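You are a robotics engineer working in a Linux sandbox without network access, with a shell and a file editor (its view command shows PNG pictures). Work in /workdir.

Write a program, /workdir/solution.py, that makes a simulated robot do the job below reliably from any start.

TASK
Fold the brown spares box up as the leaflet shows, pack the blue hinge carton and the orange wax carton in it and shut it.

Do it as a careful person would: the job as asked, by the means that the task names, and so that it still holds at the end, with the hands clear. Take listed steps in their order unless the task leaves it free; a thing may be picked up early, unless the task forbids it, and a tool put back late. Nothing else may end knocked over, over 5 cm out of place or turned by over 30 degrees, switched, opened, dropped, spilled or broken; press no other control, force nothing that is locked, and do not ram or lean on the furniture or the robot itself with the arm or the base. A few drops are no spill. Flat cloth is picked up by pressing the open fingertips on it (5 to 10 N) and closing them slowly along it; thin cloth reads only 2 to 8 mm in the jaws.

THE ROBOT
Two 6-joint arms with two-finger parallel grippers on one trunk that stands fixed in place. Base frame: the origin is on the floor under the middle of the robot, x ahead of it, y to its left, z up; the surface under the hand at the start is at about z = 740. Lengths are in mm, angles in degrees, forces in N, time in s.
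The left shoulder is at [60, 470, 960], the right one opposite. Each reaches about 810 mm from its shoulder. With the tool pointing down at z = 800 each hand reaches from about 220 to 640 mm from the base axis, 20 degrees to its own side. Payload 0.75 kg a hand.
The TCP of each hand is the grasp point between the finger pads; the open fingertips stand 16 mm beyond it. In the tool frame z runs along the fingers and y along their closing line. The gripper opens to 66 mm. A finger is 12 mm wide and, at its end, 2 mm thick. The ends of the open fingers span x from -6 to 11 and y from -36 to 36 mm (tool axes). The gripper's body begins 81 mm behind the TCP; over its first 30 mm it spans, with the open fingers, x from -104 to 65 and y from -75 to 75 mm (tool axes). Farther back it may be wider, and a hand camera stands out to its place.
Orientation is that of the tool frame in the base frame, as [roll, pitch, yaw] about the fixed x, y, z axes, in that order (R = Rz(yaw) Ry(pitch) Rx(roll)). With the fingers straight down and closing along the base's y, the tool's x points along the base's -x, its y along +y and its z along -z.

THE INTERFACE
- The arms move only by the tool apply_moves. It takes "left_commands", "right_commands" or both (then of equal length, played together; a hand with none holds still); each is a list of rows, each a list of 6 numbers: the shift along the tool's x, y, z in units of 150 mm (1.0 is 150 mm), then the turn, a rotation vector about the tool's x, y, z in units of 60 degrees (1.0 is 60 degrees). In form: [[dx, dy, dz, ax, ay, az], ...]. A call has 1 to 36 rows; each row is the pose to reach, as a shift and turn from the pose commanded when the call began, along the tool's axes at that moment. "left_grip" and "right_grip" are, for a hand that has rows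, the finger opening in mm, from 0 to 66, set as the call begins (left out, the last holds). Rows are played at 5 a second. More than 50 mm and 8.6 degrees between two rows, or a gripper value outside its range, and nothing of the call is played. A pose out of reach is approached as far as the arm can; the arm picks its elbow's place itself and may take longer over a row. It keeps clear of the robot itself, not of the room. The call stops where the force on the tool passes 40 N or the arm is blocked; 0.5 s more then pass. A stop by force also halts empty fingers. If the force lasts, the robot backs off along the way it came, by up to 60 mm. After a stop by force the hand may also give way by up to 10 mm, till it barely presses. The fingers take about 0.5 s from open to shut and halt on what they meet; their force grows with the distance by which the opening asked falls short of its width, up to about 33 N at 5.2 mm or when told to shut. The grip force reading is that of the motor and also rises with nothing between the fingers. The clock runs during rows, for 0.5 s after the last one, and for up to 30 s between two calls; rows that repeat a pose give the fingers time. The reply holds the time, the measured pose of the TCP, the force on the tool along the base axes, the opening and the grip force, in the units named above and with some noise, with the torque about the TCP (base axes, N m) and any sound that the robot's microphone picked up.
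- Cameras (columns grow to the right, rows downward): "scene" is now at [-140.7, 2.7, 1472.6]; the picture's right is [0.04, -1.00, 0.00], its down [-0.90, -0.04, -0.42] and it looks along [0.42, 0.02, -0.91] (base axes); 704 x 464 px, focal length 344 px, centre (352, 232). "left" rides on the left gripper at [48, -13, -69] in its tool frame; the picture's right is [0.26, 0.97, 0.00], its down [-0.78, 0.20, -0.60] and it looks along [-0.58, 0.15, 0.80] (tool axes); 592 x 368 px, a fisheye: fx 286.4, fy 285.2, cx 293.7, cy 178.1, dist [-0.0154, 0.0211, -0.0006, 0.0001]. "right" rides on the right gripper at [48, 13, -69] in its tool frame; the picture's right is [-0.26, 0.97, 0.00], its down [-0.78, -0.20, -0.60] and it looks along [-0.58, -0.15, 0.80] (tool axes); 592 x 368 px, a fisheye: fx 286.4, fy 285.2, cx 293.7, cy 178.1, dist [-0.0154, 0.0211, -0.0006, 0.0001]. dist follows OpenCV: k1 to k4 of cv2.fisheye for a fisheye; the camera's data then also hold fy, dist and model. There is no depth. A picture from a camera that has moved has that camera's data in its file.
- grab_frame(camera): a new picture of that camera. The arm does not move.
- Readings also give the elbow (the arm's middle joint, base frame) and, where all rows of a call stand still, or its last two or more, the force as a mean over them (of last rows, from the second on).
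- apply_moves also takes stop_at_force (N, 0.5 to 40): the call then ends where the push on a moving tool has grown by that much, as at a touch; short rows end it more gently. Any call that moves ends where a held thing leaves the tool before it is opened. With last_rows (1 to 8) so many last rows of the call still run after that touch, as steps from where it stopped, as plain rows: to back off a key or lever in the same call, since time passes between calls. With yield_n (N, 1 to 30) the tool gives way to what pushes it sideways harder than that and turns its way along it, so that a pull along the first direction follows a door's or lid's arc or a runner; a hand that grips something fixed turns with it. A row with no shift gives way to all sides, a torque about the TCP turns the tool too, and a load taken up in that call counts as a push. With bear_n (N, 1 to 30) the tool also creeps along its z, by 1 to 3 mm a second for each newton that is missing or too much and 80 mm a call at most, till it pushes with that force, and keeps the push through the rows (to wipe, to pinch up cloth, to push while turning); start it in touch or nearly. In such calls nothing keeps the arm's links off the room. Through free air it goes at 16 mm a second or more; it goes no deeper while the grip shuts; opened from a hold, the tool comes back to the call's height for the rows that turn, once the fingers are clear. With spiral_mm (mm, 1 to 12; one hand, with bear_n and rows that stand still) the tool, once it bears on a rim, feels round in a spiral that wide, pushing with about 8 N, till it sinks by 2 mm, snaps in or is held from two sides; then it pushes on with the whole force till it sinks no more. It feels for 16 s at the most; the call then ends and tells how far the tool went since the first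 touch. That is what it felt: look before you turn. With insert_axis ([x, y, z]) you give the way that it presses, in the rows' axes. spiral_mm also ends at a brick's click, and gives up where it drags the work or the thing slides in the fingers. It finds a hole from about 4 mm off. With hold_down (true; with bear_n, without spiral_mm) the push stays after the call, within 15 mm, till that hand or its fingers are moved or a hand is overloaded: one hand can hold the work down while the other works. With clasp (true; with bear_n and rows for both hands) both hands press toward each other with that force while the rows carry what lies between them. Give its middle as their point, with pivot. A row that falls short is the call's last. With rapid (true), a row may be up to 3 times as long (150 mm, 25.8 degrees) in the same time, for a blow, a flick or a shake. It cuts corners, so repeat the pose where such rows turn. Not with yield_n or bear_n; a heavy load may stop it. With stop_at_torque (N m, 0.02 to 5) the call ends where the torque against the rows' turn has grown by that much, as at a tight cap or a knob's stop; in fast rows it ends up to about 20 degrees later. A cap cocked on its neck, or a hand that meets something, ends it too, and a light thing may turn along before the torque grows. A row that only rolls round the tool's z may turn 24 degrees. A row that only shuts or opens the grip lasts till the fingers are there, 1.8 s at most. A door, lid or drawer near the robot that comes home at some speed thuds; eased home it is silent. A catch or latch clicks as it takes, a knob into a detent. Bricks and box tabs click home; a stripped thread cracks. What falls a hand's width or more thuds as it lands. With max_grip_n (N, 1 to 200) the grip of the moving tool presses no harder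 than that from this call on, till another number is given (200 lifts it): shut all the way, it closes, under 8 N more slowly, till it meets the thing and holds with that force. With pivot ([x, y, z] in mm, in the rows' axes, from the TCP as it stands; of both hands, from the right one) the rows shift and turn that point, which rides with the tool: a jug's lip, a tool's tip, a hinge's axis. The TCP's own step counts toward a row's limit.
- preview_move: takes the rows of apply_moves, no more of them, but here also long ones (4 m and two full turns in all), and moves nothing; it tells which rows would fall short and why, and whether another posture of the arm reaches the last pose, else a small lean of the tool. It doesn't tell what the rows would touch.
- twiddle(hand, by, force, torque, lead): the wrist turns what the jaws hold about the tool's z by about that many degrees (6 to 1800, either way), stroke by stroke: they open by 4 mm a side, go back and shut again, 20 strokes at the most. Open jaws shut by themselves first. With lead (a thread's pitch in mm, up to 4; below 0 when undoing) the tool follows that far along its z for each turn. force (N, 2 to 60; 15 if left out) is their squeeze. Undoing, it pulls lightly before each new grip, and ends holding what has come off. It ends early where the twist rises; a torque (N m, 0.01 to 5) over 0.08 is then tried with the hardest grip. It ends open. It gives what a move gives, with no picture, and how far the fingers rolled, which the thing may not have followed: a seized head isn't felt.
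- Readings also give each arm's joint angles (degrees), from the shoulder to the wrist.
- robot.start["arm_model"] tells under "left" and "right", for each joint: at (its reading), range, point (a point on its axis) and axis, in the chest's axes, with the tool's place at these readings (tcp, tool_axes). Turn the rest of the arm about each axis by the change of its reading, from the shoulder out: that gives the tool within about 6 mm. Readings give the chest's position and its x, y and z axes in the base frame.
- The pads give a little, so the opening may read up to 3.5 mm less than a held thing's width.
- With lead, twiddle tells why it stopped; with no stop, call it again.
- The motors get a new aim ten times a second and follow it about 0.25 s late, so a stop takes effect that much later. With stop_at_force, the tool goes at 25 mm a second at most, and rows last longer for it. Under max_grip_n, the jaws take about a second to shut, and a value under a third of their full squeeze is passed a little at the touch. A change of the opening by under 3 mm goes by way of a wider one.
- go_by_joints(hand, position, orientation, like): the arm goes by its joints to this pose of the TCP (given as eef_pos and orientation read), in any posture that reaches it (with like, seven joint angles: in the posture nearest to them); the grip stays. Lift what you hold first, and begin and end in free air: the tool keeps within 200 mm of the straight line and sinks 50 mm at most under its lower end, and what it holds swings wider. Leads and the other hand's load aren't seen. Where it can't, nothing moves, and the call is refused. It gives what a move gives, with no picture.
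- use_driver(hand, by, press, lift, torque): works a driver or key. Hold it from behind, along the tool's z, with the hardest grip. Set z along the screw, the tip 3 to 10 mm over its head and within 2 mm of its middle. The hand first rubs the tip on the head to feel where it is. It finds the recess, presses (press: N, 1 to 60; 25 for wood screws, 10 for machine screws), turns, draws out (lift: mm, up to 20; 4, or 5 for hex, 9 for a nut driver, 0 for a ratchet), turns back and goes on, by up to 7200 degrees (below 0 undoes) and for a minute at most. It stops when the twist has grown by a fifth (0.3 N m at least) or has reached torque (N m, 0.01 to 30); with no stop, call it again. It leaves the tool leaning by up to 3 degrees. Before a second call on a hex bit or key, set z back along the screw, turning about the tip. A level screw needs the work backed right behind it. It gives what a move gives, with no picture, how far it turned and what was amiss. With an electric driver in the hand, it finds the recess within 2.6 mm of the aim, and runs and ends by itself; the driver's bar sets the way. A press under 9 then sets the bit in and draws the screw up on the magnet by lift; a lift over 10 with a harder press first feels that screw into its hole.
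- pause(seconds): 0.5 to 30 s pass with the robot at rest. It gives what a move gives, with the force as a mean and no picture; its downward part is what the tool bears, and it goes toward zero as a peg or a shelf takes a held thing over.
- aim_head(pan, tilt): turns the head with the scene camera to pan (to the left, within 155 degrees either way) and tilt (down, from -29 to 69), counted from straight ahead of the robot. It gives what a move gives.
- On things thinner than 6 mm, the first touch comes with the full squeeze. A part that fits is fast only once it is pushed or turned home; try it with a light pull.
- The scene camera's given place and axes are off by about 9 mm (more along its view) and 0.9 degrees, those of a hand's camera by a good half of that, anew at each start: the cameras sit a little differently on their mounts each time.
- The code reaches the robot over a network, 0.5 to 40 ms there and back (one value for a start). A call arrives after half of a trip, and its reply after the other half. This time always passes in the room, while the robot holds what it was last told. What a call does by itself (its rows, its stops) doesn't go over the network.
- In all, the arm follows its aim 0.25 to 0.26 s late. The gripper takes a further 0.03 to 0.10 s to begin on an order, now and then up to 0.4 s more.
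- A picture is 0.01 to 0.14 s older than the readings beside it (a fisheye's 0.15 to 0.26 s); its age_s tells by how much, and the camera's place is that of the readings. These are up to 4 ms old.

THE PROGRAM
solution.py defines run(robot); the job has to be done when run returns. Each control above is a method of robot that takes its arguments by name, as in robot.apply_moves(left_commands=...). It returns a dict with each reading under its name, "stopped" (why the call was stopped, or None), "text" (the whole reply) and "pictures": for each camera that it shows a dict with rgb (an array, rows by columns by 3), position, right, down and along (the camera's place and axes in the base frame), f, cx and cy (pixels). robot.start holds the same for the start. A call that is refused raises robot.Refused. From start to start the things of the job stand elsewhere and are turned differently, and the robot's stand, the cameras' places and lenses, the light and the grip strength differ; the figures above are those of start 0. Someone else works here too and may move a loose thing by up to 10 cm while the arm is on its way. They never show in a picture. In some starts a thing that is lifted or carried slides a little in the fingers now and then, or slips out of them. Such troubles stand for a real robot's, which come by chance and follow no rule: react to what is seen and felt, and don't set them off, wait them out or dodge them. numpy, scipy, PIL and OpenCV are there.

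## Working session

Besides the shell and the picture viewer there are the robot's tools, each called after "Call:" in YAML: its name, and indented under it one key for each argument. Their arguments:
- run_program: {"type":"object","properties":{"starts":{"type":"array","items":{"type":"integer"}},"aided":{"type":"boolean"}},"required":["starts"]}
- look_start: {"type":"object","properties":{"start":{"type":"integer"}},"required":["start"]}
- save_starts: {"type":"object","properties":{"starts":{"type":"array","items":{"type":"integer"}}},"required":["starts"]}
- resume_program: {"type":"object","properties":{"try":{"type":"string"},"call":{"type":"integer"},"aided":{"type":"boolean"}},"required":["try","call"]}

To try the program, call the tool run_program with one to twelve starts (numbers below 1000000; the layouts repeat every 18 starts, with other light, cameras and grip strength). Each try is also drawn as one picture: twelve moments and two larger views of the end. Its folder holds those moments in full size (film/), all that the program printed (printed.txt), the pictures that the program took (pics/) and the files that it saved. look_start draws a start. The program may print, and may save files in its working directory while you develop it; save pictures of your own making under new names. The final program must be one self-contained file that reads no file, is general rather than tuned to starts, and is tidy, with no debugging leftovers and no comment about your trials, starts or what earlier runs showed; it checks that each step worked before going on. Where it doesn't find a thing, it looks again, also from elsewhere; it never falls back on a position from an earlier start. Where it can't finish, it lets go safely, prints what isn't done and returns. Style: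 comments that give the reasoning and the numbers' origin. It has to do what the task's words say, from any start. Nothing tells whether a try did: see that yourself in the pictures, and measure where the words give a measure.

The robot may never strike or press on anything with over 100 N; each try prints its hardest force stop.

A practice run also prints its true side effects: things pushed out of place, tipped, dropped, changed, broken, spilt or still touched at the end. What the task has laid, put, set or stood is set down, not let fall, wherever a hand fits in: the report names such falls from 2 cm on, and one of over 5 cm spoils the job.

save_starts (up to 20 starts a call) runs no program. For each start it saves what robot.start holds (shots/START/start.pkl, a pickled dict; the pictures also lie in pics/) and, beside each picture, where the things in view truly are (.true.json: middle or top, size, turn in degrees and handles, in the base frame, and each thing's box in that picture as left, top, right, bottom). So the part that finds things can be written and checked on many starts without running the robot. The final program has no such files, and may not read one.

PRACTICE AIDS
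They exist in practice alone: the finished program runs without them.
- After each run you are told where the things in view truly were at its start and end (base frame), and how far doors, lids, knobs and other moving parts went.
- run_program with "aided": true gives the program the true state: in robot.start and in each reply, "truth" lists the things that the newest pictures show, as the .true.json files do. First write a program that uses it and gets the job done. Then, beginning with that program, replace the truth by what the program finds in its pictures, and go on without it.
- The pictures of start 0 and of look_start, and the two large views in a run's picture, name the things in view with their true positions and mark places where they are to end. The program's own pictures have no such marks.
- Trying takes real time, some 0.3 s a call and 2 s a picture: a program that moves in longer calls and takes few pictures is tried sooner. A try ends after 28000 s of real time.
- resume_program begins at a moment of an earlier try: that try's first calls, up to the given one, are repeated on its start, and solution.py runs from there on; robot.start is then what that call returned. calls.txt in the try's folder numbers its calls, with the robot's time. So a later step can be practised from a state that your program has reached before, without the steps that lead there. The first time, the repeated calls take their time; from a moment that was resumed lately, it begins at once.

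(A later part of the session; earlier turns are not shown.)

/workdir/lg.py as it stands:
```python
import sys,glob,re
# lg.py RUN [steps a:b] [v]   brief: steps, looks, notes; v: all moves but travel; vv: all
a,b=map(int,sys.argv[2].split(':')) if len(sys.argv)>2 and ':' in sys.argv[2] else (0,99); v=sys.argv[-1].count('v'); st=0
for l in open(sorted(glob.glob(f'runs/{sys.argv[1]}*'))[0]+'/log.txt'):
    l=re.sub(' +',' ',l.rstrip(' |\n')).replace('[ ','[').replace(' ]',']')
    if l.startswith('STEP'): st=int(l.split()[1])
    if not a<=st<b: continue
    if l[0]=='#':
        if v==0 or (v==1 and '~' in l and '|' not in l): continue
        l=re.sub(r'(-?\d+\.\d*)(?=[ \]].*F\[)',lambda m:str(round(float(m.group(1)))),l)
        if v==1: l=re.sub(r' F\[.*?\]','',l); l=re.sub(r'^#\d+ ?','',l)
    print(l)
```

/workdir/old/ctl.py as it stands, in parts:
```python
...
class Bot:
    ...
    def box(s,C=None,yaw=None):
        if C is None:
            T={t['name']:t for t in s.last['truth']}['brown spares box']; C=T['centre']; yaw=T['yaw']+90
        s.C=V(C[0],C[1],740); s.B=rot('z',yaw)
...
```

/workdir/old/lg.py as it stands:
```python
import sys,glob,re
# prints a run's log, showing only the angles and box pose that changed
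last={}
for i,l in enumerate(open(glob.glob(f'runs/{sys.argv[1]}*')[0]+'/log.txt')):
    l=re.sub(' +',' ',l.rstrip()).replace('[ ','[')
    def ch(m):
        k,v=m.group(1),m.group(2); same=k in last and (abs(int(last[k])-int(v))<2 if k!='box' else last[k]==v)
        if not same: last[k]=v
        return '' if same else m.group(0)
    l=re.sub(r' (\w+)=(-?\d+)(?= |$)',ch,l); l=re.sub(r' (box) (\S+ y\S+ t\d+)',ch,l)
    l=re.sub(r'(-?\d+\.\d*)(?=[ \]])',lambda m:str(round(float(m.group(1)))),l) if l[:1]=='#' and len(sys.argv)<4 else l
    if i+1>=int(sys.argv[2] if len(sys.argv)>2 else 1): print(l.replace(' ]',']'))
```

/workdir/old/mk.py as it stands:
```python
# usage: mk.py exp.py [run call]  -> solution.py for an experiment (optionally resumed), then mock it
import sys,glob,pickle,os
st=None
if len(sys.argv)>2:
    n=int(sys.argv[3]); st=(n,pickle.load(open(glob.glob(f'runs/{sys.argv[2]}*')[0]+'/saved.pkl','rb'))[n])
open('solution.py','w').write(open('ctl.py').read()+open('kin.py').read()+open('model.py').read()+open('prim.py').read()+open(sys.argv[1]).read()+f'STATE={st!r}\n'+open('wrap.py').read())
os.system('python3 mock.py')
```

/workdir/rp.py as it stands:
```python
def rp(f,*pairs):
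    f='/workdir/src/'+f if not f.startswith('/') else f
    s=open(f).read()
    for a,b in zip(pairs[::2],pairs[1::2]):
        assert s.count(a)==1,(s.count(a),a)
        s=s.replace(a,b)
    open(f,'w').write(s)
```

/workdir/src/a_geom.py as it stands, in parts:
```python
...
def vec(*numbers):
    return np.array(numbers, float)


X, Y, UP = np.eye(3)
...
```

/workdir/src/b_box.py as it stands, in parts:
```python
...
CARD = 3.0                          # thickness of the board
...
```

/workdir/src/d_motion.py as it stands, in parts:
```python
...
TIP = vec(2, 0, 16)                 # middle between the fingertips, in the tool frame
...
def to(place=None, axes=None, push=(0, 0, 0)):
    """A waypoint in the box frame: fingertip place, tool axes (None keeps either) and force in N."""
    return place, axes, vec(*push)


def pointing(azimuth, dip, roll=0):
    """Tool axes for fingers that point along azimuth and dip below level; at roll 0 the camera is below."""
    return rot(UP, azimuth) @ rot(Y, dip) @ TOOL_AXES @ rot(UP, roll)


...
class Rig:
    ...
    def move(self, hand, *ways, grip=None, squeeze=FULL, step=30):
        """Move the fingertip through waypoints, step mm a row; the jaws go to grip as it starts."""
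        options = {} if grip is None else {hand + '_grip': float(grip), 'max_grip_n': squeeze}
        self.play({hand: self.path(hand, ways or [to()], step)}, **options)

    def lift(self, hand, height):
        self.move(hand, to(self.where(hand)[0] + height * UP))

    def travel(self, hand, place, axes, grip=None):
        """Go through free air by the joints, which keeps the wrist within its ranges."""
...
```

```bash
cd /workdir && cat src/d_motion.py src/z_run.py; cat inj.py | tail -60; cat mk.py
```

```text
# ----------------------------------------------------------------------------- moving the arms

TIP = vec(2, 0, 16)                 # middle between the fingertips, in the tool frame
OPEN, FULL = 66, 200                # widest opening; the max_grip_n that lifts the limit
# The joints are soft. From their readings against their commands: stiffness in N m per degree,
# sag in degrees per N m of the arm's weight, and the lag by friction in degrees.
STIFFNESS = vec(1.3, 4.2, 4, 0.95, 1, 0.25)
SAG = vec(0, 0.132, 0.118, 0.75, 0.4, 0)
LAG, LAG_PER_LOAD = vec(0.16, 0, 0.4, 0.2, 0.22, 0.15), vec(0, 0.1, 0, 0, 0, 0)
# Likely size of an arm's reading errors: joint zeros, place of the arm, seat of its camera.
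ERROR_SPREAD = vec(2, 0.7, 0.7, 4, 2, 2, 3, 3, 1, 4, 4, 5, 0.4, 0.4, 0.4)


def to(place=None, axes=None, push=(0, 0, 0)):
    """A waypoint in the box frame: fingertip place, tool axes (None keeps either) and force in N."""
    return place, axes, vec(*push)


def pointing(azimuth, dip, roll=0):
    """Tool axes for fingers that point along azimuth and dip below level; at roll 0 the camera is below."""
    return rot(UP, azimuth) @ rot(Y, dip) @ TOOL_AXES @ rot(UP, roll)


class Arm:
    """One arm: where it truly is, and what to command so that it gets where it should."""

    def __init__(self, hand, start):
        self.hand, self.tip, self.errors = hand, TIP, np.zeros(15)
        self.holding = None         # how it holds the box down
        self.load = None            # the carton in its jaws, and the fingertips' pose in that carton's frame
        self.read(start)
        self.mount = relative(self.stated, stated_pose(start['pictures'][hand]))
        self.settle()

    @property
    def pins_blank(self):
        return bool(self.holding) and self.holding[0] == 'press'

    def read(self, reply):
        self.stated = (vec(*reply[self.hand + '_eef_pos']),
                       Rotation.from_euler('xyz', reply[self.hand + '_orientation'], degrees=True).as_matrix())
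        self.opening = reply[self.hand + '_grip_width']
        # Pose and joint angles are rounded separately, so their mean is finer than either.
        self.q = np.delete(vec(*reply[self.hand + '_joint angles']), 2)
        if self.q[2] > 20:
            self.q += np.clip(joints_for(self.hand, self.stated, self.q) - self.q, -0.15, 0.15) / 2

    def settle(self):
        """Take the present pose as the goal, without any push."""
        self.command, self.aimed, self.goal = self.stated, self.q, self.true_pose(self.q)
        self.push, self.heading = np.zeros(3), np.zeros(6)

    def true_pose(self, q, errors=None):
        errors = self.errors if errors is None else errors
        p, R = tool_pose(self.hand, q + errors[:6])
        return p + errors[6:9], R

    def camera_pose(self, q, errors):
        return nudged(compose(self.true_pose(q, errors), self.mount), errors[9:])

    def readings_for(self, pose, near=None):
        return joints_for(self.hand, (pose[0] - self.errors[6:9], pose[1]), near) - self.errors[:6]

    def aim(self, pose, push):
        """The pose to command so that, despite sag and friction, the tool gets there and pushes so."""
        q = self.readings_for(pose, self.aimed)
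        self.heading = np.clip(self.heading + (q - self.aimed) / 0.12, -1, 1)
        self.aimed, self.goal, self.push = q, pose, push
        (p, R), axes, points = chain(self.hand, q)
        weight = weight_torques(self.hand, q)
        torques = np.cross(axes, (p + R @ self.tip - points) / 1000) @ push
        lead = self.heading * (LAG + LAG_PER_LOAD * np.abs(weight)) - SAG * weight + torques / STIFFNESS
        return tool_pose(self.hand, q + lead)


class Rig:
    """Both arms and the cameras, worked in the frame of the box."""

    def __init__(self, robot):
        self.robot = robot
        self.arms = {hand: Arm(hand, robot.start) for hand in SIDE}
        self.box = {'x': 0, 'y': 0, 'yaw': 0}
        self.scene_error = np.zeros(6)
        self.clicks = 0
        for hand, arm in self.arms.items():
            self.by_joints(hand, arm.aim(arm.goal, arm.push), arm.q)

    def call(self, control, **arguments):
        reply = getattr(self.robot, control)(**arguments)
        for arm in self.arms.values():
            arm.read(reply)
        self.clicks += str(reply.get('heard')).count('click')
        return reply

    def by_joints(self, hand, command, like):
        self.arms[hand].command = command
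        return self.call('go_by_joints', hand=hand, position=command[0].tolist(), like=np.insert(like, 2, 0).tolist(),
                         orientation=Rotation.from_matrix(command[1]).as_euler('xyz', degrees=True).tolist())

    def in_base(self, hand, place, axes):
        return compose(box_frame(self.box), (place - axes @ self.arms[hand].tip, axes))

    def where(self, hand, measured=False):
        """The fingertip's goal, or its measured pose, in the box frame."""
        arm = self.arms[hand]
        p, R = relative(box_frame(self.box), arm.true_pose(arm.q) if measured else arm.goal)
        return p + R @ arm.tip, R

    def path(self, hand, ways, step=30):
        """Straight lines through the waypoints, as base-frame poses and pushes for one row each."""
        yaw = rot(UP, self.box['yaw'])
        pose, push, path = self.where(hand), self.arms[hand].push, []
        for place, axes, new_push in ways:
            new_pose = pose[0] if place is None else place, pose[1] if axes is None else axes
            for t in np.linspace(0, 1, steps_needed(pose, new_pose, step, min(step / 1.5, 6.5)) + 1)[1:]:
                path.append((self.in_base(hand, *between(pose, new_pose, t)), push + (yaw @ new_push - push) * t))
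            pose, push = new_pose, yaw @ new_push
        return path

    def play(self, paths, patience=4, **options):
        """Run one path for each given hand, all in step."""
        last, rows = {hand: self.arms[hand].command for hand in paths}, []
        for i in range(max(map(len, paths.values()))):
            new = {hand: self.arms[hand].aim(*path[min(i, len(path) - 1)]) for hand, path in paths.items()}
            count = max(steps_needed(last[hand], new[hand], 49, 8.4) for hand in paths)    # the limits of a row
            rows += [(i, {hand: between(last[hand], new[hand], t) for hand in paths})
                     for t in np.linspace(0, 1, count + 1)[1:]]
            last = new
        for first in range(0, len(rows), 30):
            batch, commands = rows[first:first + 30], {}
            for hand in paths:
                changes = [relative(self.arms[hand].command, row[hand]) for _, row in batch]
                commands[hand + '_commands'] = [np.r_[p / 150, turn_vector(R) / 60].tolist() for p, R in changes]
                self.arms[hand].command = batch[-1][1][hand]
            reply = self.call('apply_moves', **commands, **options)
            stopped = reply['stopped'] or next((key for key in reply if 'out of reach' in key), None)
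            if stopped:
                i = batch[int(stopped.split()[3]) - 1 if 'in row' in stopped else -1][0]
                rest = {hand: path[min(i, len(path) - 1):] for hand, path in paths.items()}
                return self.go_on(rest, stopped, patience, options)

    def go_on(self, paths, stopped, patience, options):
        """Play the rest after a harmless stop: card that folds away from the jaws counts as a lost
        load, and an intended push can pass the force limit, as the joints' friction adds to its reading."""
        aims = {hand: paths.get(hand, [(arm.goal, arm.push)]) for hand, arm in self.arms.items()}
        overloaded = [hand for hand in SIDE if 'force' in stopped and hand in stopped and aims[hand][0][1].any()]
        if not patience or not (overloaded or 'held thing' in stopped) or any(self.arms[hand].load for hand in paths):
            raise Trouble(stopped)
        for hand in overloaded:
            aims[hand] = [(pose, 0.7 * push) for pose, push in aims[hand]]
        # Any stop makes both arms give up their commands, so they get them anew, the holding one first.
        for hand in sorted(SIDE, key=lambda hand: hand in paths):
            arm = self.arms[hand]
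            if hand in paths:
                arm.aimed = arm.q
            self.by_joints(hand, arm.aim(*aims[hand][0]), arm.q)
        self.play({hand: aims[hand] for hand in paths}, patience - 1, **options)

    def move(self, hand, *ways, grip=None, squeeze=FULL, step=30):
        """Move the fingertip through waypoints, step mm a row; the jaws go to grip as it starts."""
        options = {} if grip is None else {hand + '_grip': float(grip), 'max_grip_n': squeeze}
        self.play({hand: self.path(hand, ways or [to()], step)}, **options)

    def lift(self, hand, height):
        self.move(hand, to(self.where(hand)[0] + height * UP))

    def travel(self, hand, place, axes, grip=None):
        """Go through free air by the joints, which keeps the wrist within its ranges."""
        arm, pose = self.arms[hand], self.in_base(hand, place, axes)
        start, end = arm.aimed, arm.readings_for(pose)
        if start[4] * end[4] < 0 or min(abs(start[4]), abs(end[4])) < 15:
            # Rows cannot lead the wrist through its straight posture.
            arm.aimed = end - np.sign(end - start)
            stopped = self.by_joints(hand, arm.aim(pose, np.zeros(3)), end)['stopped']
            if stopped:
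                raise Trouble(stopped)
            start = end
        count = int(np.abs((end - start) * vec(2, 2, 1.5, 1, 1, 0.8)).max() / 6) + 1
        path = [(arm.true_pose(q), np.zeros(3)) for q in np.linspace(start, end, count + 1)[1:]]
        self.play({hand: path}, **({} if grip is None else {hand + '_grip': float(grip)}))
        if np.linalg.norm(arm.true_pose(arm.q)[0] - pose[0]) > 3.5:
            # Rows count from a command that cannot be read; a miss in free air means it has drifted.
            self.by_joints(hand, arm.command, end)

    def can_reach(self, hand, place, axes):
        """Whether a pose is within reach and the joints' ranges, and clear of chest plate and leaflet."""
        pose = self.in_base(hand, place, axes)
        if not 150 < np.linalg.norm(pose[0] - HAND * pose[1][:, 2] - shoulder(hand)) < 588:
            return False
        q = self.arms[hand].readings_for(pose)
        # Corners of the finger rail, the camera and the bracket opposite it. The chest plate ends at
        # x = 176 and z = 850; the leaflet leans back from about x = 650, and from beyond any work.
        corners = [(x, k * y, z) for x, y, z in ((-30, 76, -80), (30, 76, -80), (68, 28, -66), (-118, 21, -99))
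                   for k in (1, -1)]
        x, _, z = (pose[0] + np.array(corners) @ pose[1].T).T
        return (q[1] < 67 and q[4] < 122 and max(abs(q[3]), abs(q[5])) < 170
                and not ((x < 182) & (z < 850) | (x > max(630, pose[0][0] + 30) + 0.3 * (z - TABLE))).any())

    def view(self, camera):
        picture = self.robot.grab_frame(camera=camera)['pictures'][camera]
        spheres = np.vstack([arm_spheres(hand, arm.q + arm.errors[:6], arm.opening) + vec(*arm.errors[6:9], 0)
                             for hand, arm in self.arms.items()])
        if camera == 'scene':
            return View(picture, nudged(stated_pose(picture), self.scene_error), spheres)
        arm = self.arms[camera]
        return View(picture, arm.camera_pose(arm.q, arm.errors), spheres)

    def views(self, *cameras):
        # Pictures are up to 0.26 s old, so the arms first get time to come to rest.
        self.call('pause', seconds=0.5)
        return [self.view(camera) for camera in cameras]


def run(robot):
    job = Job(robot)
    steps = job.steps()
    for i, step in enumerate(steps):
        if not job.attempt(*step):
            print('Not done:', '; '.join(what for what, *_ in steps[i:]))
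            return
    print('The box is folded up, packed and shut.')
{
'redo':("                step()\n","                if once('redo'): raise Trouble('injected')\n                step()\n"),
'flapout':("        self.move(hand, *map(swung, arc(start, 71, 5)), step=2.5)\n",
"""        if once('flapout'):
            self.move(hand, *map(swung, arc(start, 72, 5)), step=2.5); self.call('pause',seconds=15);  self.move(hand, *map(swung, arc(72, 50, 5)), step=2.5); raise Trouble('injected')
        self.move(hand, *map(swung, arc(start, 71, 5)), step=2.5)
"""),

'near':("        carton = self.find(name)\n        inside",
"""        if once('near'+name):
            c=self.find(name); size=CARTONS[name][1]; top=self.carton_pose(c,size[2])[0]; ax=pointing(0,118); arm.tip=TIP
            p=top+vec(size[1]/2+12,0,-9); d=vec(c['x']-(206 if s>0 else 216)+7,0,0)
            self.travel(hand,p+70*UP,ax,50); self.move(hand,to(p),to(p-d+(0,0 if s>0 else 10,0),pointing(0 if s>0 else 15,118)),to(p-d+(30,0,80)),step=12); self.stand_by(hand)
        carton = self.find(name)
        inside"""),

'near2':("                self.parked.add(name)\n",
"""                if once('near'+name):
                    s=SIDE[hand]; c=self.find(name); size=CARTONS[name][1]; top=self.carton_pose(c,size[2])[0]; B=rot(UP,-self.box['yaw']); self.arms[hand].tip=TIP
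                    p=top+B@vec(size[1]/2+12,0,-9); d=B@vec(c['x']-(210 if s>0 else 218)+7,0,0)
                    self.travel(hand,p+70*UP,B@pointing(0,118),50); self.move(hand,to(p),to(p-d,B@pointing(-10 if s>0 else 15,118)),to(p-d+B@vec(30,0,80)),step=12); self.stand_by(hand)
                    self.park(name, self.find(name)); self.stand_by(hand); self.find(name)
                self.parked.add(name)
"""),

'slowfront':("        self.move(hand, *map(at, arc(start, 90, 10)))\n",
"""        for a in arc(start, 90, 10): self.move(hand, at(a)); self.call('grab_frame',camera='scene'); b=truebox(self.robot.T.values()); log('   A',a,'->',place_of(b),b['front'],b['tilt'],'L',self.where('left',True)[0],self.robot.last['left_ft_force'])
"""),
}# usage: mk.py [final | LAST [run step]]
import sys,glob,pickle,re
src=''.join(open(f).read() for f in sorted(glob.glob('/workdir/src/[a-y]_*.py')))
if sys.argv[1:2]==['final']: src+=open('/workdir/src/z_run.py').read()
else:
    st=None
    if len(sys.argv)>3:
        st=pickle.load(open(glob.glob(f'/workdir/runs/{sys.argv[2]}*')[0]+'/saved.pkl','rb'))[int(sys.argv[3])]; print('resume at call',pickle.loads(st)[1])
    src+=f'STATE={st!r}\nLAST={sys.argv[1] if len(sys.argv)>1 else 99}\n'+open('/workdir/harness.py').read()
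    import os
    if os.environ.get('TRIES'): src=src.replace('for again in range(5)','for again in range(%s)'%os.environ['TRIES'])
    if os.environ.get('FIRST'): src=src.replace('vars(job).update(J)','vars(job).update(J); first='+os.environ['FIRST'])
    if os.environ.get('INJ'):
        for key in os.environ['INJ'].split(','):
            a,b=eval(open('/workdir/inj.py').read())[key]; assert src.count(a)==1,(src.count(a),a); src=src.replace(a,b)
        src+='''
_N={}
def once(k,n=1):
    _N[k]=_N.get(k,0)+1
    if _N[k]<=n: log('INJECT',k)
    return _N[k]<=n
'''
open('/workdir/solution.py','w').write(src); compile(src,'s','exec')
```

```bash
cd /workdir && sed -i "s/self.call('grab_frame',camera='scene'); b=/self.robot.grab_frame(camera='scene'); b=/" inj.py && cat harness.py && INJ=slowfront TRIES=1 python3 mk.py 7 097_start68 6; python3 lg.py 097 | tail -30
```

```text
# ---- development harness (not part of the final program)
import pickle, sys, builtins, traceback, time
np.set_printoptions(precision=1, suppress=True, linewidth=200)
_f=open('log.txt','w')
def log(*a): builtins.print(*a,file=_f,flush=True)
def print(*a): builtins.print(*a); log('PRINT',*a)
TN={'front wall':'front','back wall':'back','tuck flap':'flap','lid':'lid'}
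for _s in SIDE: TN.update({f'{_s} front ear':f'{_s} front ear',f'{_s} back ear':f'{_s} back ear',f'{_s} outer wall':f'{_s} outer',f'{_s} wall top':f'{_s} top',f'{_s} inner wall':f'{_s} inner',f'{_s} lid wing':f'{_s} wing'})
def ab(k): return k if ' ' not in k else ''.join(w[0] for w in k.split())
def truebox(T):
    b={}; A=[];B=[]; N=[]
    for t in T or []:
        if t['name']=='brown spares box': b.update(x=t['centre'][0],y=t['centre'][1],yaw=t['yaw']+90,tilt=t['tilt']); A.append((0,0)); B.append(t['centre'][:2]); N.append(t['n']); nb=t['n']
        elif 'now' in t and t['name'].startswith('brown'):
            n=TN[t['name'][17:]]; b[n]=t['now']; a={'front':(-66.5,0),'back':(66.5,0),'left outer':(0,108.3),'right outer':(0,-108.3)}.get(n)
            if a: A.append(a); B.append(t['pivot'][:2]); N.append(t['n'])
    if 'x' in b:
        k=np.array(N)==max(N); A=np.array(A)[k];B=np.array(B)[k]; a=(A-A.mean(0))@[1,1j]; c=(B-B.mean(0))@[1,1j]; y=np.degrees(np.angle((c*a.conj()).sum()))
        if len(A)>1: b['yaw']=float(np.clip(y,b['yaw']-.5,b['yaw']+.5)) if nb==max(N) else y
        b['x'],b['y']=B.mean(0)-rot(UP,b['yaw'])[:2,:2]@A.mean(0)
    return b
class Spy:
    def __init__(s,r): s.r=r; s.n=0; s.start=r.start; s.Refused=r.Refused; s.last=r.start; s.T={}
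    def __getattr__(s,k):
        def f(**a):
            o=getattr(s.r,k)(**a); s.n+=1
            if 'left_ft_force' in o: s.last=o
            s.T.update({t['name']:{**t,'n':s.n} for t in o.get('truth',[])})
            if o.get('stopped'): log('STOP',s.n,o['stopped'][:90])
            for key in o:
                if key=='heard' or 'reach' in key: log('NOTE',s.n,key,o[key])
            return o
        return f
def I(v): return '['+' '.join(str(int(round(x))) for x in v)+']'
class Dev(Job):
    shown={}; looks=[]; taken=[]
    def play(s,paths,*a,**k):
        if a: return Job.play(s,paths,*a,**k)
        try: Job.play(s,paths,**k)
        finally:
            f=sys._getframe(1)
            tr=f.f_code.co_name=='travel'
            while f.f_code.co_name in ('move','lift','travel'): f=f.f_back
            b=truebox(s.robot.T.values()); ch={k:v for k,v in b.items() if abs(v-s.shown.get(k,0))>=(1.5 if k!='yaw' else .7)}; s.shown.update(ch)
            log(f"#{s.robot.n}{'~' if tr else ' '}{f.f_code.co_name}:{f.f_lineno-f.f_code.co_firstlineno}",*[f"{h[0].upper()}{I(s.where(h,True)[0])} e{s.where(h,True)[0]-s.where(h)[0]} F{I(rot(UP,-s.box['yaw'])@s.robot.last[h+'_ft_force'])} w{s.arms[h].opening:.1f}/{s.robot.last[h+'_finger_force']:.0f}" for h in paths],'|',*[f'{ab(k)}={v:.0f}' for k,v in ch.items()])
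    def byj(s,*a): log('BYJ',s.robot.n,a[0],sys._getframe(1).f_code.co_name); return Job.by_joints(s,*a)
    def view(s,c):
        v=Job.view(s,c); s.taken.append(dict(n=s.robot.n,cam=c,picture={**v.picture,'rgb':cv2.imencode('.png',v.picture['rgb'])[1]},pose=v.pose,middles=v.middles,radii=v.radii,q=s.arms[c].q if c in SIDE else None,truth=list(s.robot.T.values()),box=dict(s.box))); return v
    def look(s,*h,**k):
        i=len(s.taken); before=dict(s.box)
        try: return Job.look(s,*h,**k)
        finally:
            b=truebox(s.robot.T.values()); s.looks.append(dict(n=s.robot.n,views=(i,len(s.taken)),before=before,unsure=k.get('unsure') or {},after=dict(s.box),truth=b))
            log(f'LOOK{len(s.looks)-1} #{s.robot.n}',place_of(s.box),'err',place_of(s.box)-place_of(b) if 'x' in b else '',*[f"{ab(n)}={s.box.get(n,0):.0f}/{b.get(n,999):.0f}" for n in NAMES[1:] if n in (k.get('unsure') or {}) or abs(s.box.get(n,0)-b.get(n,s.box.get(n,0)))>5])
    def locate(s,name,views,*a):
        o=Job.locate(s,name,views,*a); t=s.robot.T.get(name); log('CARTON',name[:4],len(s.taken)-1,o and place_of(o),t and (t['centre'],t['yaw'],t['tilt']),['%.2f'%find_carton(v,name,s.box,*a)[1] for v in views]); return o
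    def load_offset(s,*a): o=Job.load_offset(s,*a); log('SEAT',o); return o
    def calibrate(s,*a):
        Job.calibrate(s,*a); b=truebox(s.robot.T.values()); log('CAL',place_of(s.box),place_of(b) if 'x' in b else '',s.scene_error)
        for h in SIDE: log('   ',s.arms[h].errors)
def run(robot):
    r=Spy(robot)
    if STATE:
        Dev.by_joints=lambda *a:0; P=dict(position=[0,0,0],right=[1,0,0],down=[0,1,0],along=[0,0,1]); r.start={'t':0,**r.start,'pictures':dict(left=P,right=P)}; r.last=r.start
        for h in SIDE:
            for k,v in (('_eef_pos',[300,0,900]),('_orientation',[180,0,180]),('_grip_width',0),('_joint angles',[0]*7)): r.start.setdefault(h+k,v)
    job=Dev(r); Dev.by_joints=Dev.byj; steps=job.steps(); saved={}; first=0
    if STATE:
        first,r.n,A,J=pickle.loads(STATE); vars(job).update(J)
        for h in A: vars(job.arms[h]).update(A[h])
    try:
        for i,(what,step,folds) in enumerate(steps):
            if i<first: continue
            saved[i]=pickle.dumps((i,r.n,{h:vars(a) for h,a in job.arms.items()},{k:v for k,v in vars(job).items() if k not in ('robot','arms')}))
            log(f'STEP {i} {what} after call {r.n} t={r.last["t"]:.0f}')
            if i>=LAST: break
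            if not job.attempt(what,step,folds): print('gave up',what); break
        else: print('DONE')
    except Exception: builtins.print(traceback.format_exc()[-400:])
    import resource; log('PEAK MB',resource.getrusage(0).ru_maxrss//1024,'cpu',time.process_time())
    pickle.dump(saved,open('saved.pkl','wb'))
    pickle.dump((job.taken,job.looks),open('pics.pkl','wb'))
resume at call 141
LOOK3 #122 [313.9 23.6 19.8] err [1.9 5.2 0.9]
LOOK4 #130 [314.8 23. 19.8] err [2.4 4.6 1.1] rfe=15/8
LOOK5 #141 [352. 19.5 13.1] err [3. 6.3 0.9] front=23/23 rfe=13/12
STEP 6 fold up the front wall after call 141 t=227
LOOK6 #151 [377.6 27.7 24.1] err [1.6 6.3 0.7] front=14/15 rfe=13/6
PRINT Trying to fold up the front wall: the front fold stands at only 14 degrees
BYJ 152 right back_off
BYJ 156 left back_off
LOOK7 #161 [378.8 26.6 24.2] err [2.8 5.2 0.8] front=14/15 rfe=13/6
LOOK8 #171 [387.1 33.5 27.9] err [1.3 7.1 0.6] front=75/77 rfe=13/6
PRINT Trying to fold up the front wall: the right hand cannot reach [590. -152. 885.]
BYJ 176 right back_off
BYJ 180 left back_off
LOOK9 #185 [389.7 31.7 29.2] err [2.7 5.1 1.1] front=93/93 lfe=0/-35 rfe=13/-35
LOOK10 #192 [389.2 32.2 29.2] err [2.2 5.8 1.1] front=98/98 lfe=0/-35 rfe=13/-35
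PRINT Trying to fold up the front wall: the right hand cannot reach [571. -137. 881.]
BYJ 197 right back_off
BYJ 201 left back_off
LOOK11 #206 [389.6 31.3 29.4] err [2.4 4.9 1.2] front=95/95 lfe=0/-39 rfe=13/-39
LOOK12 #213 [388.6 32.7 29.4] err [1.4 6.3 1.2] front=98/98 lfe=0/-39 rfe=13/-39
PRINT Trying to fold up the front wall: the right hand cannot reach [571. -136. 881.]
BYJ 218 right back_off
BYJ 222 left back_off
LOOK13 #227 [389.6 31.1 29.6] err [2.2 5.1 1.1] front=95/95 lfe=0/-40 rfe=13/-40
LOOK14 #234 [388.6 33. 29.3] err [1.2 7. 0.8] front=99/99 lfe=0/-40 rfe=13/-40
PRINT Trying to fold up the front wall: the right hand cannot reach [570. -136. 881.]
BYJ 239 right back_off
BYJ 243 left back_off
PRINT gave up fold up the front wall
PEAK MB 262 cpu 35.398731464
```

Call:
resume_program:
  try: "097_start68"
  call: 141
  aided: true

```text
start 68: the program ran to its end; ended at 272 s after 35 calls; force stops 0; side effects: spares box is still touched; picture: runs/099_start68/film.png
truly, at the start (base frame, mm): brown spares box middle [295.0, 38.0, 741.0], turned -115.0 degrees; blue hinge carton middle [473.0, 330.0, 749.0], turned 97.0 degrees; brown spares box inside top [299.0, 36.0, 743.0], turned -115.0 degrees; orange wax carton middle [275.0, -303.0, 749.0], turned -147.0 degrees; brown spares box right back ear middle [326.0, -125.0, 741.0], turned to 0.0 degrees (shut 90.0, open 0.0); brown spares box right outer wall middle [236.0, -89.0, 741.0], turned to 0.0 degrees (shut 90.0, open 0.0); brown spares box right lid wing middle [422.0, -154.0, 741.0], turned to 0.0 degrees (shut 90.0, open 0.0); brown spares box right wall top middle [222.0, -121.0, 741.0], turned to 0.0 degrees (shut 90.0, open 0.0); brown spares box right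 inner wall middle [207.0, -152.0, 741.0], turned to 0.0 degrees (shut 90.0, open 0.0); brown spares box back wall middle [384.0, -4.0, 741.0], turned to -0.0 degrees (shut 90.0, open 0.0); brown spares box left outer wall middle [354.0, 165.0, 741.0], turned to 0.0 degrees (shut 90.0, open 0.0); brown spares box left front ear middle [264.0, 201.0, 741.0], turned to -0.0 degrees (shut 90.0, open 0.0); brown spares box left wall top middle [368.0, 196.0, 741.0], turned to 0.0 degrees (shut 90.0, open 0.0); brown spares box left inner wall middle [383.0, 227.0, 741.0], turned to 0.0 degrees (shut 90.0, open 0.0); brown spares box lid middle [472.0, -44.0, 741.0], turned to -0.0 degrees (shut 90.0, open 0.0); brown spares box right front ear middle [151.0, -44.0, 741.0], turned to -0.0 degrees (shut 90.0, open 0.0)
truly, at the end (base frame, mm): brown spares box middle [361.0, 16.0, 741.0], turned -73.0 degrees; blue hinge carton middle [330.0, 436.0, 749.0], turned 89.0 degrees; brown spares box inside top [365.0, 17.0, 743.0], turned -73.0 degrees; orange wax carton middle [283.0, -295.0, 749.0], turned -90.0 degrees; brown spares box left outer wall middle [321.0, 150.0, 741.0], turned to 0.0 degrees (shut 90.0, open 0.0); brown spares box front wall middle [299.0, -2.0, 773.0], turned to 92.7 degrees (shut 90.0, open 0.0); brown spares box left wall top middle [311.0, 184.0, 742.0], turned to 0.1 degrees (shut 90.0, open 0.0); brown spares box left front ear middle [246.0, 118.0, 772.0], turned to -32.4 degrees (shut 90.0, open 0.0); brown spares box left back ear middle [414.0, 173.0, 752.0], turned to 0.4 degrees (shut 90.0, open 0.0); brown spares box back wall middle [454.0, 44.0, 752.0], turned to 19.6 degrees (shut 90.0, open 0.0); brown spares box left inner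 wall middle [301.0, 217.0, 742.0], turned to 0.0 degrees (shut 90.0, open 0.0); brown spares box left lid wing middle [507.0, 186.0, 785.0], turned to 0.3 degrees (shut 90.0, open 0.0); brown spares box lid middle [541.0, 70.0, 784.0], turned to -0.4 degrees (shut 90.0, open 0.0); brown spares box right outer wall middle [401.0, -118.0, 741.0], turned to 0.0 degrees (shut 90.0, open 0.0); brown spares box right front ear middle [321.0, -132.0, 772.0], turned to -32.4 degrees (shut 90.0, open 0.0); brown spares box right back ear middle [489.0, -86.0, 758.0], turned to 12.4 degrees (shut 90.0, open 0.0)
truly, parts that move: brown spares box right back ear turns from 90 (shut) to 0 (open) degrees: 0 at the start, 0 to 12.4 on the way, 12.4 at the end; brown spares box right outer wall turns from 90 (shut) to 0 (open) degrees: 0 at the start, 0 to 0.1 on the way, 0 at the end; brown spares box right lid wing turns from 90 (shut) to 0 (open) degrees: 0 at the start, 0 to 0 on the way, 0 at the end; brown spares box right wall top turns from 90 (shut) to 0 (open) degrees: 0 at the start, 0 to 1.2 on the way, 1.2 at the end; brown spares box right inner wall turns from 90 (shut) to 0 (open) degrees: 0 at the start, 0 to 0 on the way, -0 at the end; brown spares box back wall turns from 90 (shut) to 0 (open) degrees: -0 at the start, -0 to 20 on the way, 19.6 at the end; brown spares box left outer wall turns from 90 (shut) to 0 (open) degrees: 0 at the start, 0 to 0.7 on the way, 0 at the end; brown spares box left front ear turns from 90 (shut) to 0 (open) degrees: -0 at the start, -59.8 to 0.8 on the way, -32.4 at the end
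```

```bash
cd /workdir && cat runs/099_start68/log.txt; echo; grep -n -A22 "STEP 6" runs/097_start68/log.txt
```

```text
STEP 6 fold up the front wall after call 141 t=227
#142 press:10 L[7 65 4] e[-0.4 -1.8  0.6] F[-4 8 24] w0.0/23 | x=349 y=13 yaw=12 rfe=12 back=20 front=23 rbe=12
#143~fold_front:19 R[-93 -148 62] e[-0.6  1.6 -1. ] F[10 7 -5] w0.0/23 |
#144 fold_front:20 R[-94 -151 4] e[-1.7 -0.6  1.2] F[-1 -1 18] w0.0/23 | rfe=-0 front=0
#145 fold_front:21 R[-92 -150 61] e[ 0.1  0.4 -1.8] F[-1 0 -8] w0.0/23 | rfe=6 front=10
#146~fold_front:23 R[-132 -42 70] e[-0.9 -0.  -0.3] F[-7 -7 4] w66.1/0 |
#147 fold_front:24 R[-132 -41 7] e[-0.8  1.3  0.5] F[-5 -5 7] w65.8/0 |
#148 fold_front:25 R[-129 -39 7] e[-2.2  3.3  0.7] F[-14 -9 8] w66.1/0 |
   A 18.88888888888889 -> [349.8  13.   12. ] 9.5 0 L [ 7.2 64.7  3.3] [-5.5, 4.9, 21.8]
#150 fold_front:25 R[-128 -39 9] e[-4.4  2.8 -2.1] F[-8 -2 -7] w66.1/0 | front=12
   A 27.77777777777778 -> [350.2  13.4  12.5] 12.5 0 L [ 7.5 64.6  3.2] [-3.7, 4.4, 21.6]
#152 fold_front:25 R[-124 -40 18] e[-5.7  1.7 -2.4] F[-9 -3 -9] w66.1/0 | x=352 yaw=13 front=20
   A 36.66666666666667 -> [351.6  13.8  13.1] 20.2 0 L [ 8.6 64.5  3.6] [-4.0, 3.2, 21.1]
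#154 fold_front:25 R[-119 -41 26] e[-7.2  1.4 -3.1] F[-10 -3 -8] w66.1/0 | front=28
   A 45.55555555555556 -> [353.   14.2  13.4] 27.8 0 L [ 9.4 64.8  3.5] [-4.4, 5.2, 21.0]
#156 fold_front:25 R[-111 -40 36] e[-6.8  1.9 -1.9] F[-10 -4 -7] w66.1/0 | x=354 y=15 yaw=14 front=38
   A 54.44444444444444 -> [354.2  14.8  13.9] 38.2 0 L [10.2 65.2  3.5] [-3.6, 5.0, 21.2]
#158 fold_front:25 R[-104 -39 41] e[-7.7  3.1  0.7] F[-20 -11 8] w66.1/0 | x=356 front=45
   A 63.333333333333336 -> [356.   15.2  14.5] 45.1 0 L [11.2 65.3  3.6] [-3.3, 4.5, 20.3]
#160 fold_front:25 R[-95 -37 43] e[-8.1  5.  -0.5] F[-19 -9 7] w66.1/0 | x=359 yaw=16 front=52
   A 72.22222222222223 -> [359.   16.2  15.6] 51.9 0 L [13.  66.1  3.6] [-2.7, 4.6, 21.3]
#162 fold_front:25 R[-82 -36 49] e[-4.5  6.4  2.3] F[-16 -6 5] w66.1/0 | front=65
   A 81.11111111111111 -> [359.2  16.2  15.7] 65.4 0 L [13.  66.1  3.6] [-2.7, 4.3, 19.7]
#164 fold_front:25 R[-69 -37 50] e[-1.4  5.   1.2] F[-14 -4 4] w66.1/0 | front=78
   A 90.0 -> [359.2  16.   15.8] 77.5 0 L [13.3 65.7  3.9] [-2.5, 3.8, 19.6]
LOOK0 #168 [361.3  23.2  16.4] err [1.5 7.  0.5] front=74/79 rfe=13/6
#169 fold_front:29 R[-33 -36 39] e[-3.9  5.6 -2.4] F[-16 -3 6] w66.1/0 | x=361 yaw=17 rfe=0 front=134
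#170 fold_front:29 R[-24 -36 29] e[-6.5  5.9  3.2] F[-19 -11 18] w66.1/0 | rfe=-35 lfe=-35 front=149
#172 fold_front:31 R[-99 -70 90] e[ 1.   1.5 -0.4] F[10 7 -7] w66.1/0 | rfe=-32 lfe=-32 front=93
#173~stand_by:7 R[-98 -295 189] e[ 1.3  2.2 -1.1] F[11 1 -2] w66.1/0 |
LOOK1 #176 [364.1  22.6  17.4] err [3.1 6.4 0.8] front=91/93 lfe=-35/-32 rfe=-31/-32
STEP 7 fold up the back wall after call 176 t=271
PEAK MB 136 cpu 4.484254167

95:STEP 6 fold up the front wall after call 141 t=227
96-#142 press:10 L[7 65 4] e[-0.4 -1.9  0.6] F[-4 8 24] w0.0/23 |
97-#143~fold_front:19 R[-92 -148 63] e[-0.2  2.  -0.5] F[10 7 -5] w0.0/23 |
98-#144 fold_front:20 R[-94 -150 4] e[-2.2 -0.2  1.3] F[-1 -1 18] w0.0/24 | rfe=-0 front=0
99-#145 fold_front:21 R[-92 -150 62] e[-0.2  0.2 -1.4] F[1 1 -8] w0.0/23 | rfe=6 front=10
100-#146~fold_front:23 R[-132 -41 70] e[-0.9  0.6  0.1] F[-7 -7 4] w66.1/0 |
101-#147 fold_front:24 R[-132 -41 7] e[-0.6  0.8  0.6] F[-6 -5 6] w65.8/0 |
102-#148 fold_front:25 R[-56 -47 51] e[11.5 -5.2  2.4] F[-9 -7 4] w66.1/0 | x=376 y=21 yaw=23 front=15
103-LOOK6 #151 [377.6  27.7  24.1] err [1.6 6.3 0.7] front=14/15 rfe=13/6
104-PRINT Trying to fold up the front wall: the front fold stands at only 14 degrees
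105-BYJ 152 right back_off
106-#154 back_off:14 R[-57 -41 52] e[-0.2 -0.5 -0.4] F[-2 -1 -3] w66.1/0 |
107-#155 back_off:15 R[-58 -40 110] e[-1.1  0.3  0.1] F[0 1 -8] w66.1/0 |
108-#156~stand_by:7 R[-154 -279 190] e[ 1.2 -0.5 -0.3] F[11 -1 -1] w66.1/0 |
109-BYJ 156 left back_off
110-LOOK7 #161 [378.8  26.6  24.2] err [2.8 5.2 0.8] front=14/15 rfe=13/6
111-#162 press:10 L[4 67 3] e[11.  -1.4  0.5] F[2 4 19] w0.0/23 |
112-#163~fold_front:19 R[-91 -150 64] e[0.8 0.  1.2] F[-11 -2 2] w0.0/26 |
113-#164 fold_front:20 R[-95 -151 4] e[-3.1 -1.1  1.1] F[-3 -2 21] w0.0/26 | rfe=-0 front=0
114-#165 fold_front:21 R[-93 -150 63] e[-0.6  0.1 -0.3] F[0 0 -8] w0.0/26 | rfe=6 front=9
115-#166~fold_front:23 R[-133 -42 70] e[-1.2 -0.4 -0. ] F[-11 -4 4] w66.1/0 |
116-#167 fold_front:24 R[-134 -41 7] e[-2.1  1.2  1.3] F[-10 -4 8] w65.8/0 |
117-#168 fold_front:25 R[-69 -36 50] e[-1.5  5.7  0.9] F[-18 -2 5] w66.1/0 | x=386 y=26 yaw=27 front=77
```

```bash
cd /workdir && python3 - <<'E'
from rp import rp
rp('e_job.py',
'''    def fold_front(self):
''','''    def flatten_ear(self):
        """Left bent, the cranked front ear would prop its wall on the side panel past 90 degrees.
        Pressing it flat takes the wall down with it, which springs back to 10 degrees."""
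        hand, place = 'right', vec(-92, -150, CARD)
        self.arms[hand].tip = TIP
        self.travel(hand, place + 60 * UP, pointing(90, 75), 0)
        self.move(hand, to(place + 10 * UP), *[to(place, push=-7 * UP)] * 9)
        self.lift(hand, 60)
        self.box.update({'front': 10, 'right front ear': 6})

    def fold_front(self):
''',
'''        if start < 35:
            # Left bent, the cranked ear would prop the wall on the side panel past 90 degrees.
            # Pressing it flat takes the wall down with it, which springs back to 10 degrees.
            arm.tip, place, start = TIP, vec(-92, -150, CARD), 10
            self.travel(hand, place + 60 * UP, pointing(90, 75), 0)
            self.move(hand, to(place + 10 * UP), *[to(place, push=-7 * UP)] * 9)
            self.lift(hand, 60)
''','',
'''            if angle <= 90:             # the wall's edge slides up the slanted finger
                height = np.interp(angle, [22, 55, 90], [6, 38, 49])
''','''            if angle <= 90:             # the wall's edge sticks to the finger, and slides up it only once steep
                height = np.interp(angle, [18, 55, 70, 90], [3, 37, 45, 49])
''')
E
INJ=slowfront TRIES=1 python3 mk.py 8 097_start68 6
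```

```text
resume at call 141
```

Call:
resume_program:
  try: "097_start68"
  call: 141
  aided: true

```text
start 68: the program ran to its end; ended at 344 s after 54 calls; force stops 0; side effects: none; picture: runs/100_start68/film.png
truly, at the start (base frame, mm): brown spares box middle [295.0, 38.0, 741.0], turned -115.0 degrees; blue hinge carton middle [473.0, 330.0, 749.0], turned 97.0 degrees; brown spares box inside top [299.0, 36.0, 743.0], turned -115.0 degrees; orange wax carton middle [275.0, -303.0, 749.0], turned -147.0 degrees; brown spares box right back ear middle [326.0, -125.0, 741.0], turned to 0.0 degrees (shut 90.0, open 0.0); brown spares box right outer wall middle [236.0, -89.0, 741.0], turned to 0.0 degrees (shut 90.0, open 0.0); brown spares box right lid wing middle [422.0, -154.0, 741.0], turned to 0.0 degrees (shut 90.0, open 0.0); brown spares box right wall top middle [222.0, -121.0, 741.0], turned to 0.0 degrees (shut 90.0, open 0.0); brown spares box right inner wall middle [207.0, -152.0, 741.0], turned to 0.0 degrees (shut 90.0, open 0.0); brown spares box back wall middle [384.0, -4.0, 741.0], turned to -0.0 degrees (shut 90.0, open 0.0); brown spares box left outer wall middle [354.0, 165.0, 741.0], turned to 0.0 degrees (shut 90.0, open 0.0); brown spares box left front ear middle [264.0, 201.0, 741.0], turned to -0.0 degrees (shut 90.0, open 0.0); brown spares box left wall top middle [368.0, 196.0, 741.0], turned to 0.0 degrees (shut 90.0, open 0.0); brown spares box left inner wall middle [383.0, 227.0, 741.0], turned to 0.0 degrees (shut 90.0, open 0.0); brown spares box lid middle [472.0, -44.0, 741.0], turned to -0.0 degrees (shut 90.0, open 0.0); brown spares box right front ear middle [151.0, -44.0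, 741.0], turned to -0.0 degrees (shut 90.0, open 0.0)
truly, at the end (base frame, mm): brown spares box middle [344.0, 17.0, 742.0], turned -72.0 degrees; blue hinge carton middle [330.0, 436.0, 749.0], turned 89.0 degrees; brown spares box inside top [348.0, 18.0, 743.0], turned -72.0 degrees; orange wax carton middle [283.0, -295.0, 749.0], turned -90.0 degrees; brown spares box left inner wall middle [280.0, 216.0, 742.0], turned to 0.6 degrees (shut 90.0, open 0.0); brown spares box left lid wing middle [365.0, 150.0, 871.0], turned to 0.0 degrees (shut 90.0, open 0.0); brown spares box left wall top middle [291.0, 183.0, 742.0], turned to -0.7 degrees (shut 90.0, open 0.0); brown spares box left back ear middle [385.0, 164.0, 773.0], turned to -38.5 degrees (shut 90.0, open 0.0); brown spares box left outer wall middle [301.0, 150.0, 742.0], turned to 0.1 degrees (shut 90.0, open 0.0); brown spares box left front ear middle [227.0, 116.0, 772.0], turned to -31.0 degrees (shut 90.0, open 0.0); brown spares box lid middle [402.0, 35.0, 869.0], turned to 0.3 degrees (shut 90.0, open 0.0); brown spares box back wall middle [406.0, 36.0, 773.0], turned to 92.4 degrees (shut 90.0, open 0.0); brown spares box right inner wall middle [407.0, -183.0, 743.0], turned to 0.7 degrees (shut 90.0, open 0.0); brown spares box right front ear middle [306.0, -133.0, 772.0], turned to -31.0 degrees (shut 90.0, open 0.0); brown spares box right lid wing middle [438.0, -80.0, 871.0], turned to 1.5 degrees (shut 90.0, open 0.0); brown spares box front wall middle [281.0, -3.0, 773.0], turned to 90.8 degrees (shut 90.0, open 0.0)
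truly, parts that move: brown spares box right back ear turns from 90 (shut) to 0 (open) degrees: 0 at the start, -69.3 to 12.4 on the way, -38.5 at the end; brown spares box right outer wall turns from 90 (shut) to 0 (open) degrees: 0 at the start, -2.6 to 0.3 on the way, 0.2 at the end; brown spares box right lid wing turns from 90 (shut) to 0 (open) degrees: 0 at the start, -13.7 to 14 on the way, 1.5 at the end; brown spares box right wall top turns from 90 (shut) to 0 (open) degrees: 0 at the start, 0 to 1.6 on the way, 0.9 at the end; brown spares box right inner wall turns from 90 (shut) to 0 (open) degrees: 0 at the start, 0 to 0.9 on the way, 0.7 at the end; brown spares box back wall turns from 90 (shut) to 0 (open) degrees: -0 at the start, -0 to 159.4 on the way, 92.4 at the end; brown spares box left outer wall turns from 90 (shut) to 0 (open) degrees: 0 at the start, -3.4 to 2 on the way, 0.1 at the end; brown spares box left front ear turns from 90 (shut) to 0 (open) degrees: -0 at the start, -57.7 to 0.8 on the way, -31 at the end
```

```bash
cd /workdir && cat runs/100_start68/log.txt
```

```text
STEP 6 fold up the front wall after call 141 t=227
#142 press:10 L[7 65 4] e[-0.4 -1.8  0.6] F[-4 8 24] w0.0/23 | x=349 y=13 yaw=12 rfe=12 back=20 front=23 rbe=12
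#143~fold_front:16 R[-127 -41 71] e[ 1.2  1.5 -0. ] F[11 7 -6] w66.1/0 |
#144 fold_front:17 R[-129 -42 9] e[-1.3 -0.2  1.3] F[-7 -6 6] w66.1/0 |
#145 fold_front:18 R[-121 -42 17] e[0.2 0.4 1. ] F[-6 -2 -7] w66.1/0 | front=31
   A 32.35467300290141 -> [349.8  13.   12. ] 31.2 0 L [ 7.  64.5  3.6] [-6.2, 4.8, 22.2]
#147 fold_front:18 R[-115 -41 25] e[-0.9  0.7 -0.4] F[-7 -2 -8] w66.1/0 | front=39
   A 41.96222750241784 -> [350.   13.   12.2] 39.1 0 L [ 7.  64.5  3.6] [-5.4, 4.3, 22.7]
#149 fold_front:18 R[-107 -42 33] e[-0.5  0.3 -1. ] F[-7 -2 -9] w66.1/1 | front=50
   A 51.56978200193427 -> [350.   13.   12.2] 49.5 0 L [ 7.  64.7  3.2] [-5.2, 4.4, 21.6]
#151 fold_front:18 R[-98 -42 39] e[-0.2 -0.3 -1.2] F[-7 -2 -7] w66.1/0 | front=59
   A 61.1773365014507 -> [350.2  13.4  12.6] 59.3 0 L [ 7.5 64.7  3.4] [-4.9, 5.7, 20.6]
#153 fold_front:18 R[-86 -42 45] e[ 2.3 -0.3  0.1] F[-15 -8 5] w66.1/0 | x=351 front=71
   A 70.78489100096714 -> [351.   13.2  12.9] 70.7 0 L [ 7.7 64.5  3.5] [-3.8, 3.5, 20.3]
#155 fold_front:18 R[-76 -42 48] e[2.  0.4 0.7] F[-14 -8 5] w66.1/0 | front=80
   A 80.39244550048356 -> [351.   13.2  12.9] 80.1 0 L [ 8.  64.1  3.7] [-5.4, 4.7, 20.3]
#157 fold_front:18 R[-67 -42 49] e[ 0.8  0.1 -0.5] F[-15 -7 2] w66.1/0 | yaw=13 front=90
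   A 90.0 -> [351.4  13.2  13.1] 89.7 0 L [ 8.  64.1  3.7] [-5.0, 4.2, 21.1]
LOOK0 #161 [353.3  18.2  14. ] err [1.7 5.  0.9] front=90/90
#162 fold_front:22 R[-29 -40 40] e[-0.6  1.8 -1.8] F[-15 -5 6] w66.1/0 | x=356 yaw=15 rfe=0 front=133
#163 fold_front:22 R[-20 -40 29] e[-2.6  2.2  3.1] F[-20 -11 18] w66.1/0 | rfe=-35 lfe=-35 front=150
#165 fold_front:24 R[-101 -71 88] e[-0.5  1.  -1.5] F[9 7 -6] w66.1/0 | rfe=-31 lfe=-31 front=92
#166~stand_by:7 R[-77 -299 190] e[ 0.2 -0.3  0.2] F[11 1 -3] w66.1/0 |
LOOK1 #169 [359.4  20.4  15.9] err [3.2 6.2 0.8] front=89/92 lfe=-35/-31 rfe=-29/-31
STEP 7 fold up the back wall after call 169 t=265
#170 press:10 L[18 198 3] e[ 2.6 -1.7 -0.3] F[-1 2 26] w0.0/23 |
#172~fold_back:21 R[185 -199 89] e[-0.1  0.9 -0.6] F[-14 0 5] w66.1/0 |
#173 fold_back:22 R[193 -117 55] e[-2.5  3.3 -0.5] F[-16 -3 7] w66.1/0 |
#174 fold_back:25 R[184 -117 83] e[1.4 1.5 0.9] F[-10 -1 6] w66.1/0 | back=22
#175 fold_back:26 R[184 -119 82] e[1.5 0.1 0.1] F[-12 -1 7] w2.1/16 | tilt=2 lo=2 back=28 lid=2 rw=14
#176 fold_back:30 R[67 -123 138] e[ 1.  -2.7 -4.5] F[17 0 -8] w2.1/17 | x=354 tilt=0 lo=0 lid=6 rw=2
#177 fold_back:30 R[-20 -122 112] e[ 1.7 -2.1 -0.5] F[10 -1 -6] w2.4/18 | ro=-3 rt=2 rbe=5 rw=-7
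#178 fold_back:30 R[-47 -123 81] e[ 4.3 -3.7  1.2] F[10 -1 -4] w3.1/17 | lbe=-4 ro=-0 rbe=-4 rw=-9
#179 fold_back:31 R[-48 -123 80] e[ 3.9 -3.7  0.3] F[7 -2 -2] w3.1/17 | lbe=-6 rbe=-6
#180 let_go:9 L[20 224 72] e[-1.9 -0.  -1.8] F[7 -7 -8] w0.0/23 | lbe=-8 rbe=-8 lid=11
#181~fold_back:35 L[15 50 88] e[-1.9  0.2 -0.1] F[-4 10 3] w0.0/23 | lbe=-10 back=141 rbe=-11
#182 fold_back:36 L[17 49 45] e[-0.1 -0.6  2.2] F[2 -2 5] w0.0/23 | lid=10
#183 fold_back:37 L[18 55 27] e[11.9  4.9  2.5] F[2 10 30] w0.0/23 R[-54 -121 70] e[ 1.1 -2.2 -3.8] F[2 -1 5] w2.8/16 | x=347 y=16 yaw=17 lbe=-32 back=150 rbe=-32 lid=3
#185 fold_back:40 L[17 51 100] e[-0.6  0.9 -2.8] F[-1 0 -8] w0.0/23 | x=344 lbe=-57 back=154 rbe=-57 lid=-1 rw=-11
#186~press:5 L[22 225 72] e[ 0.9 -0.  -1.7] F[7 -6 -7] w0.0/22 | lbe=-55 rbe=-55
#187 press:10 L[15 199 3] e[ 0.  -0.6  0.1] F[-4 9 23] w0.0/22 |
#188 fold_back:42 R[52 -114 140] e[-4.7  5.7 -2.3] F[-13 1 4] w2.1/14 | lo=-3 lbe=-38 li=2 rbe=-38 rw=2
#189 fold_back:43 R[57 -200 143] e[ 0.2  0.4 -0.1] F[0 0 -4] w66.1/0 | lo=-0 back=92
#190 let_go:9 L[20 225 73] e[-0.4  0.2 -0.6] F[7 -6 -8] w0.0/23 |
#192~stand_by:7 R[-94 -296 189] e[ 0.6  0.3 -0.9] F[11 -1 -1] w66.1/0 | front=91
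LOOK2 #195 [346.1  22.1  18.6] err [2.3 5.4 0.9] back=92/92 lid=1/0 lbe=-37/-38 rbe=-38/-38 rw=3/2
STEP 8 fold in the left ears after call 195 t=344
PEAK MB 138 cpu 9.059453257
```

```bash
cd /workdir; python3 - <<'E'
from rp import rp
rp('e_job.py',
'''                 ('fold up the front wall', self.fold_front, ['front']),
''','''                 ('press the front ear flat', self.flatten_ear, []),
                 ('fold up the front wall', self.fold_front, ['front']),
''')
E
INJ=slowfront TRIES=1 python3 mk.py 8 097_start68 6
```

```text
resume at call 141
```

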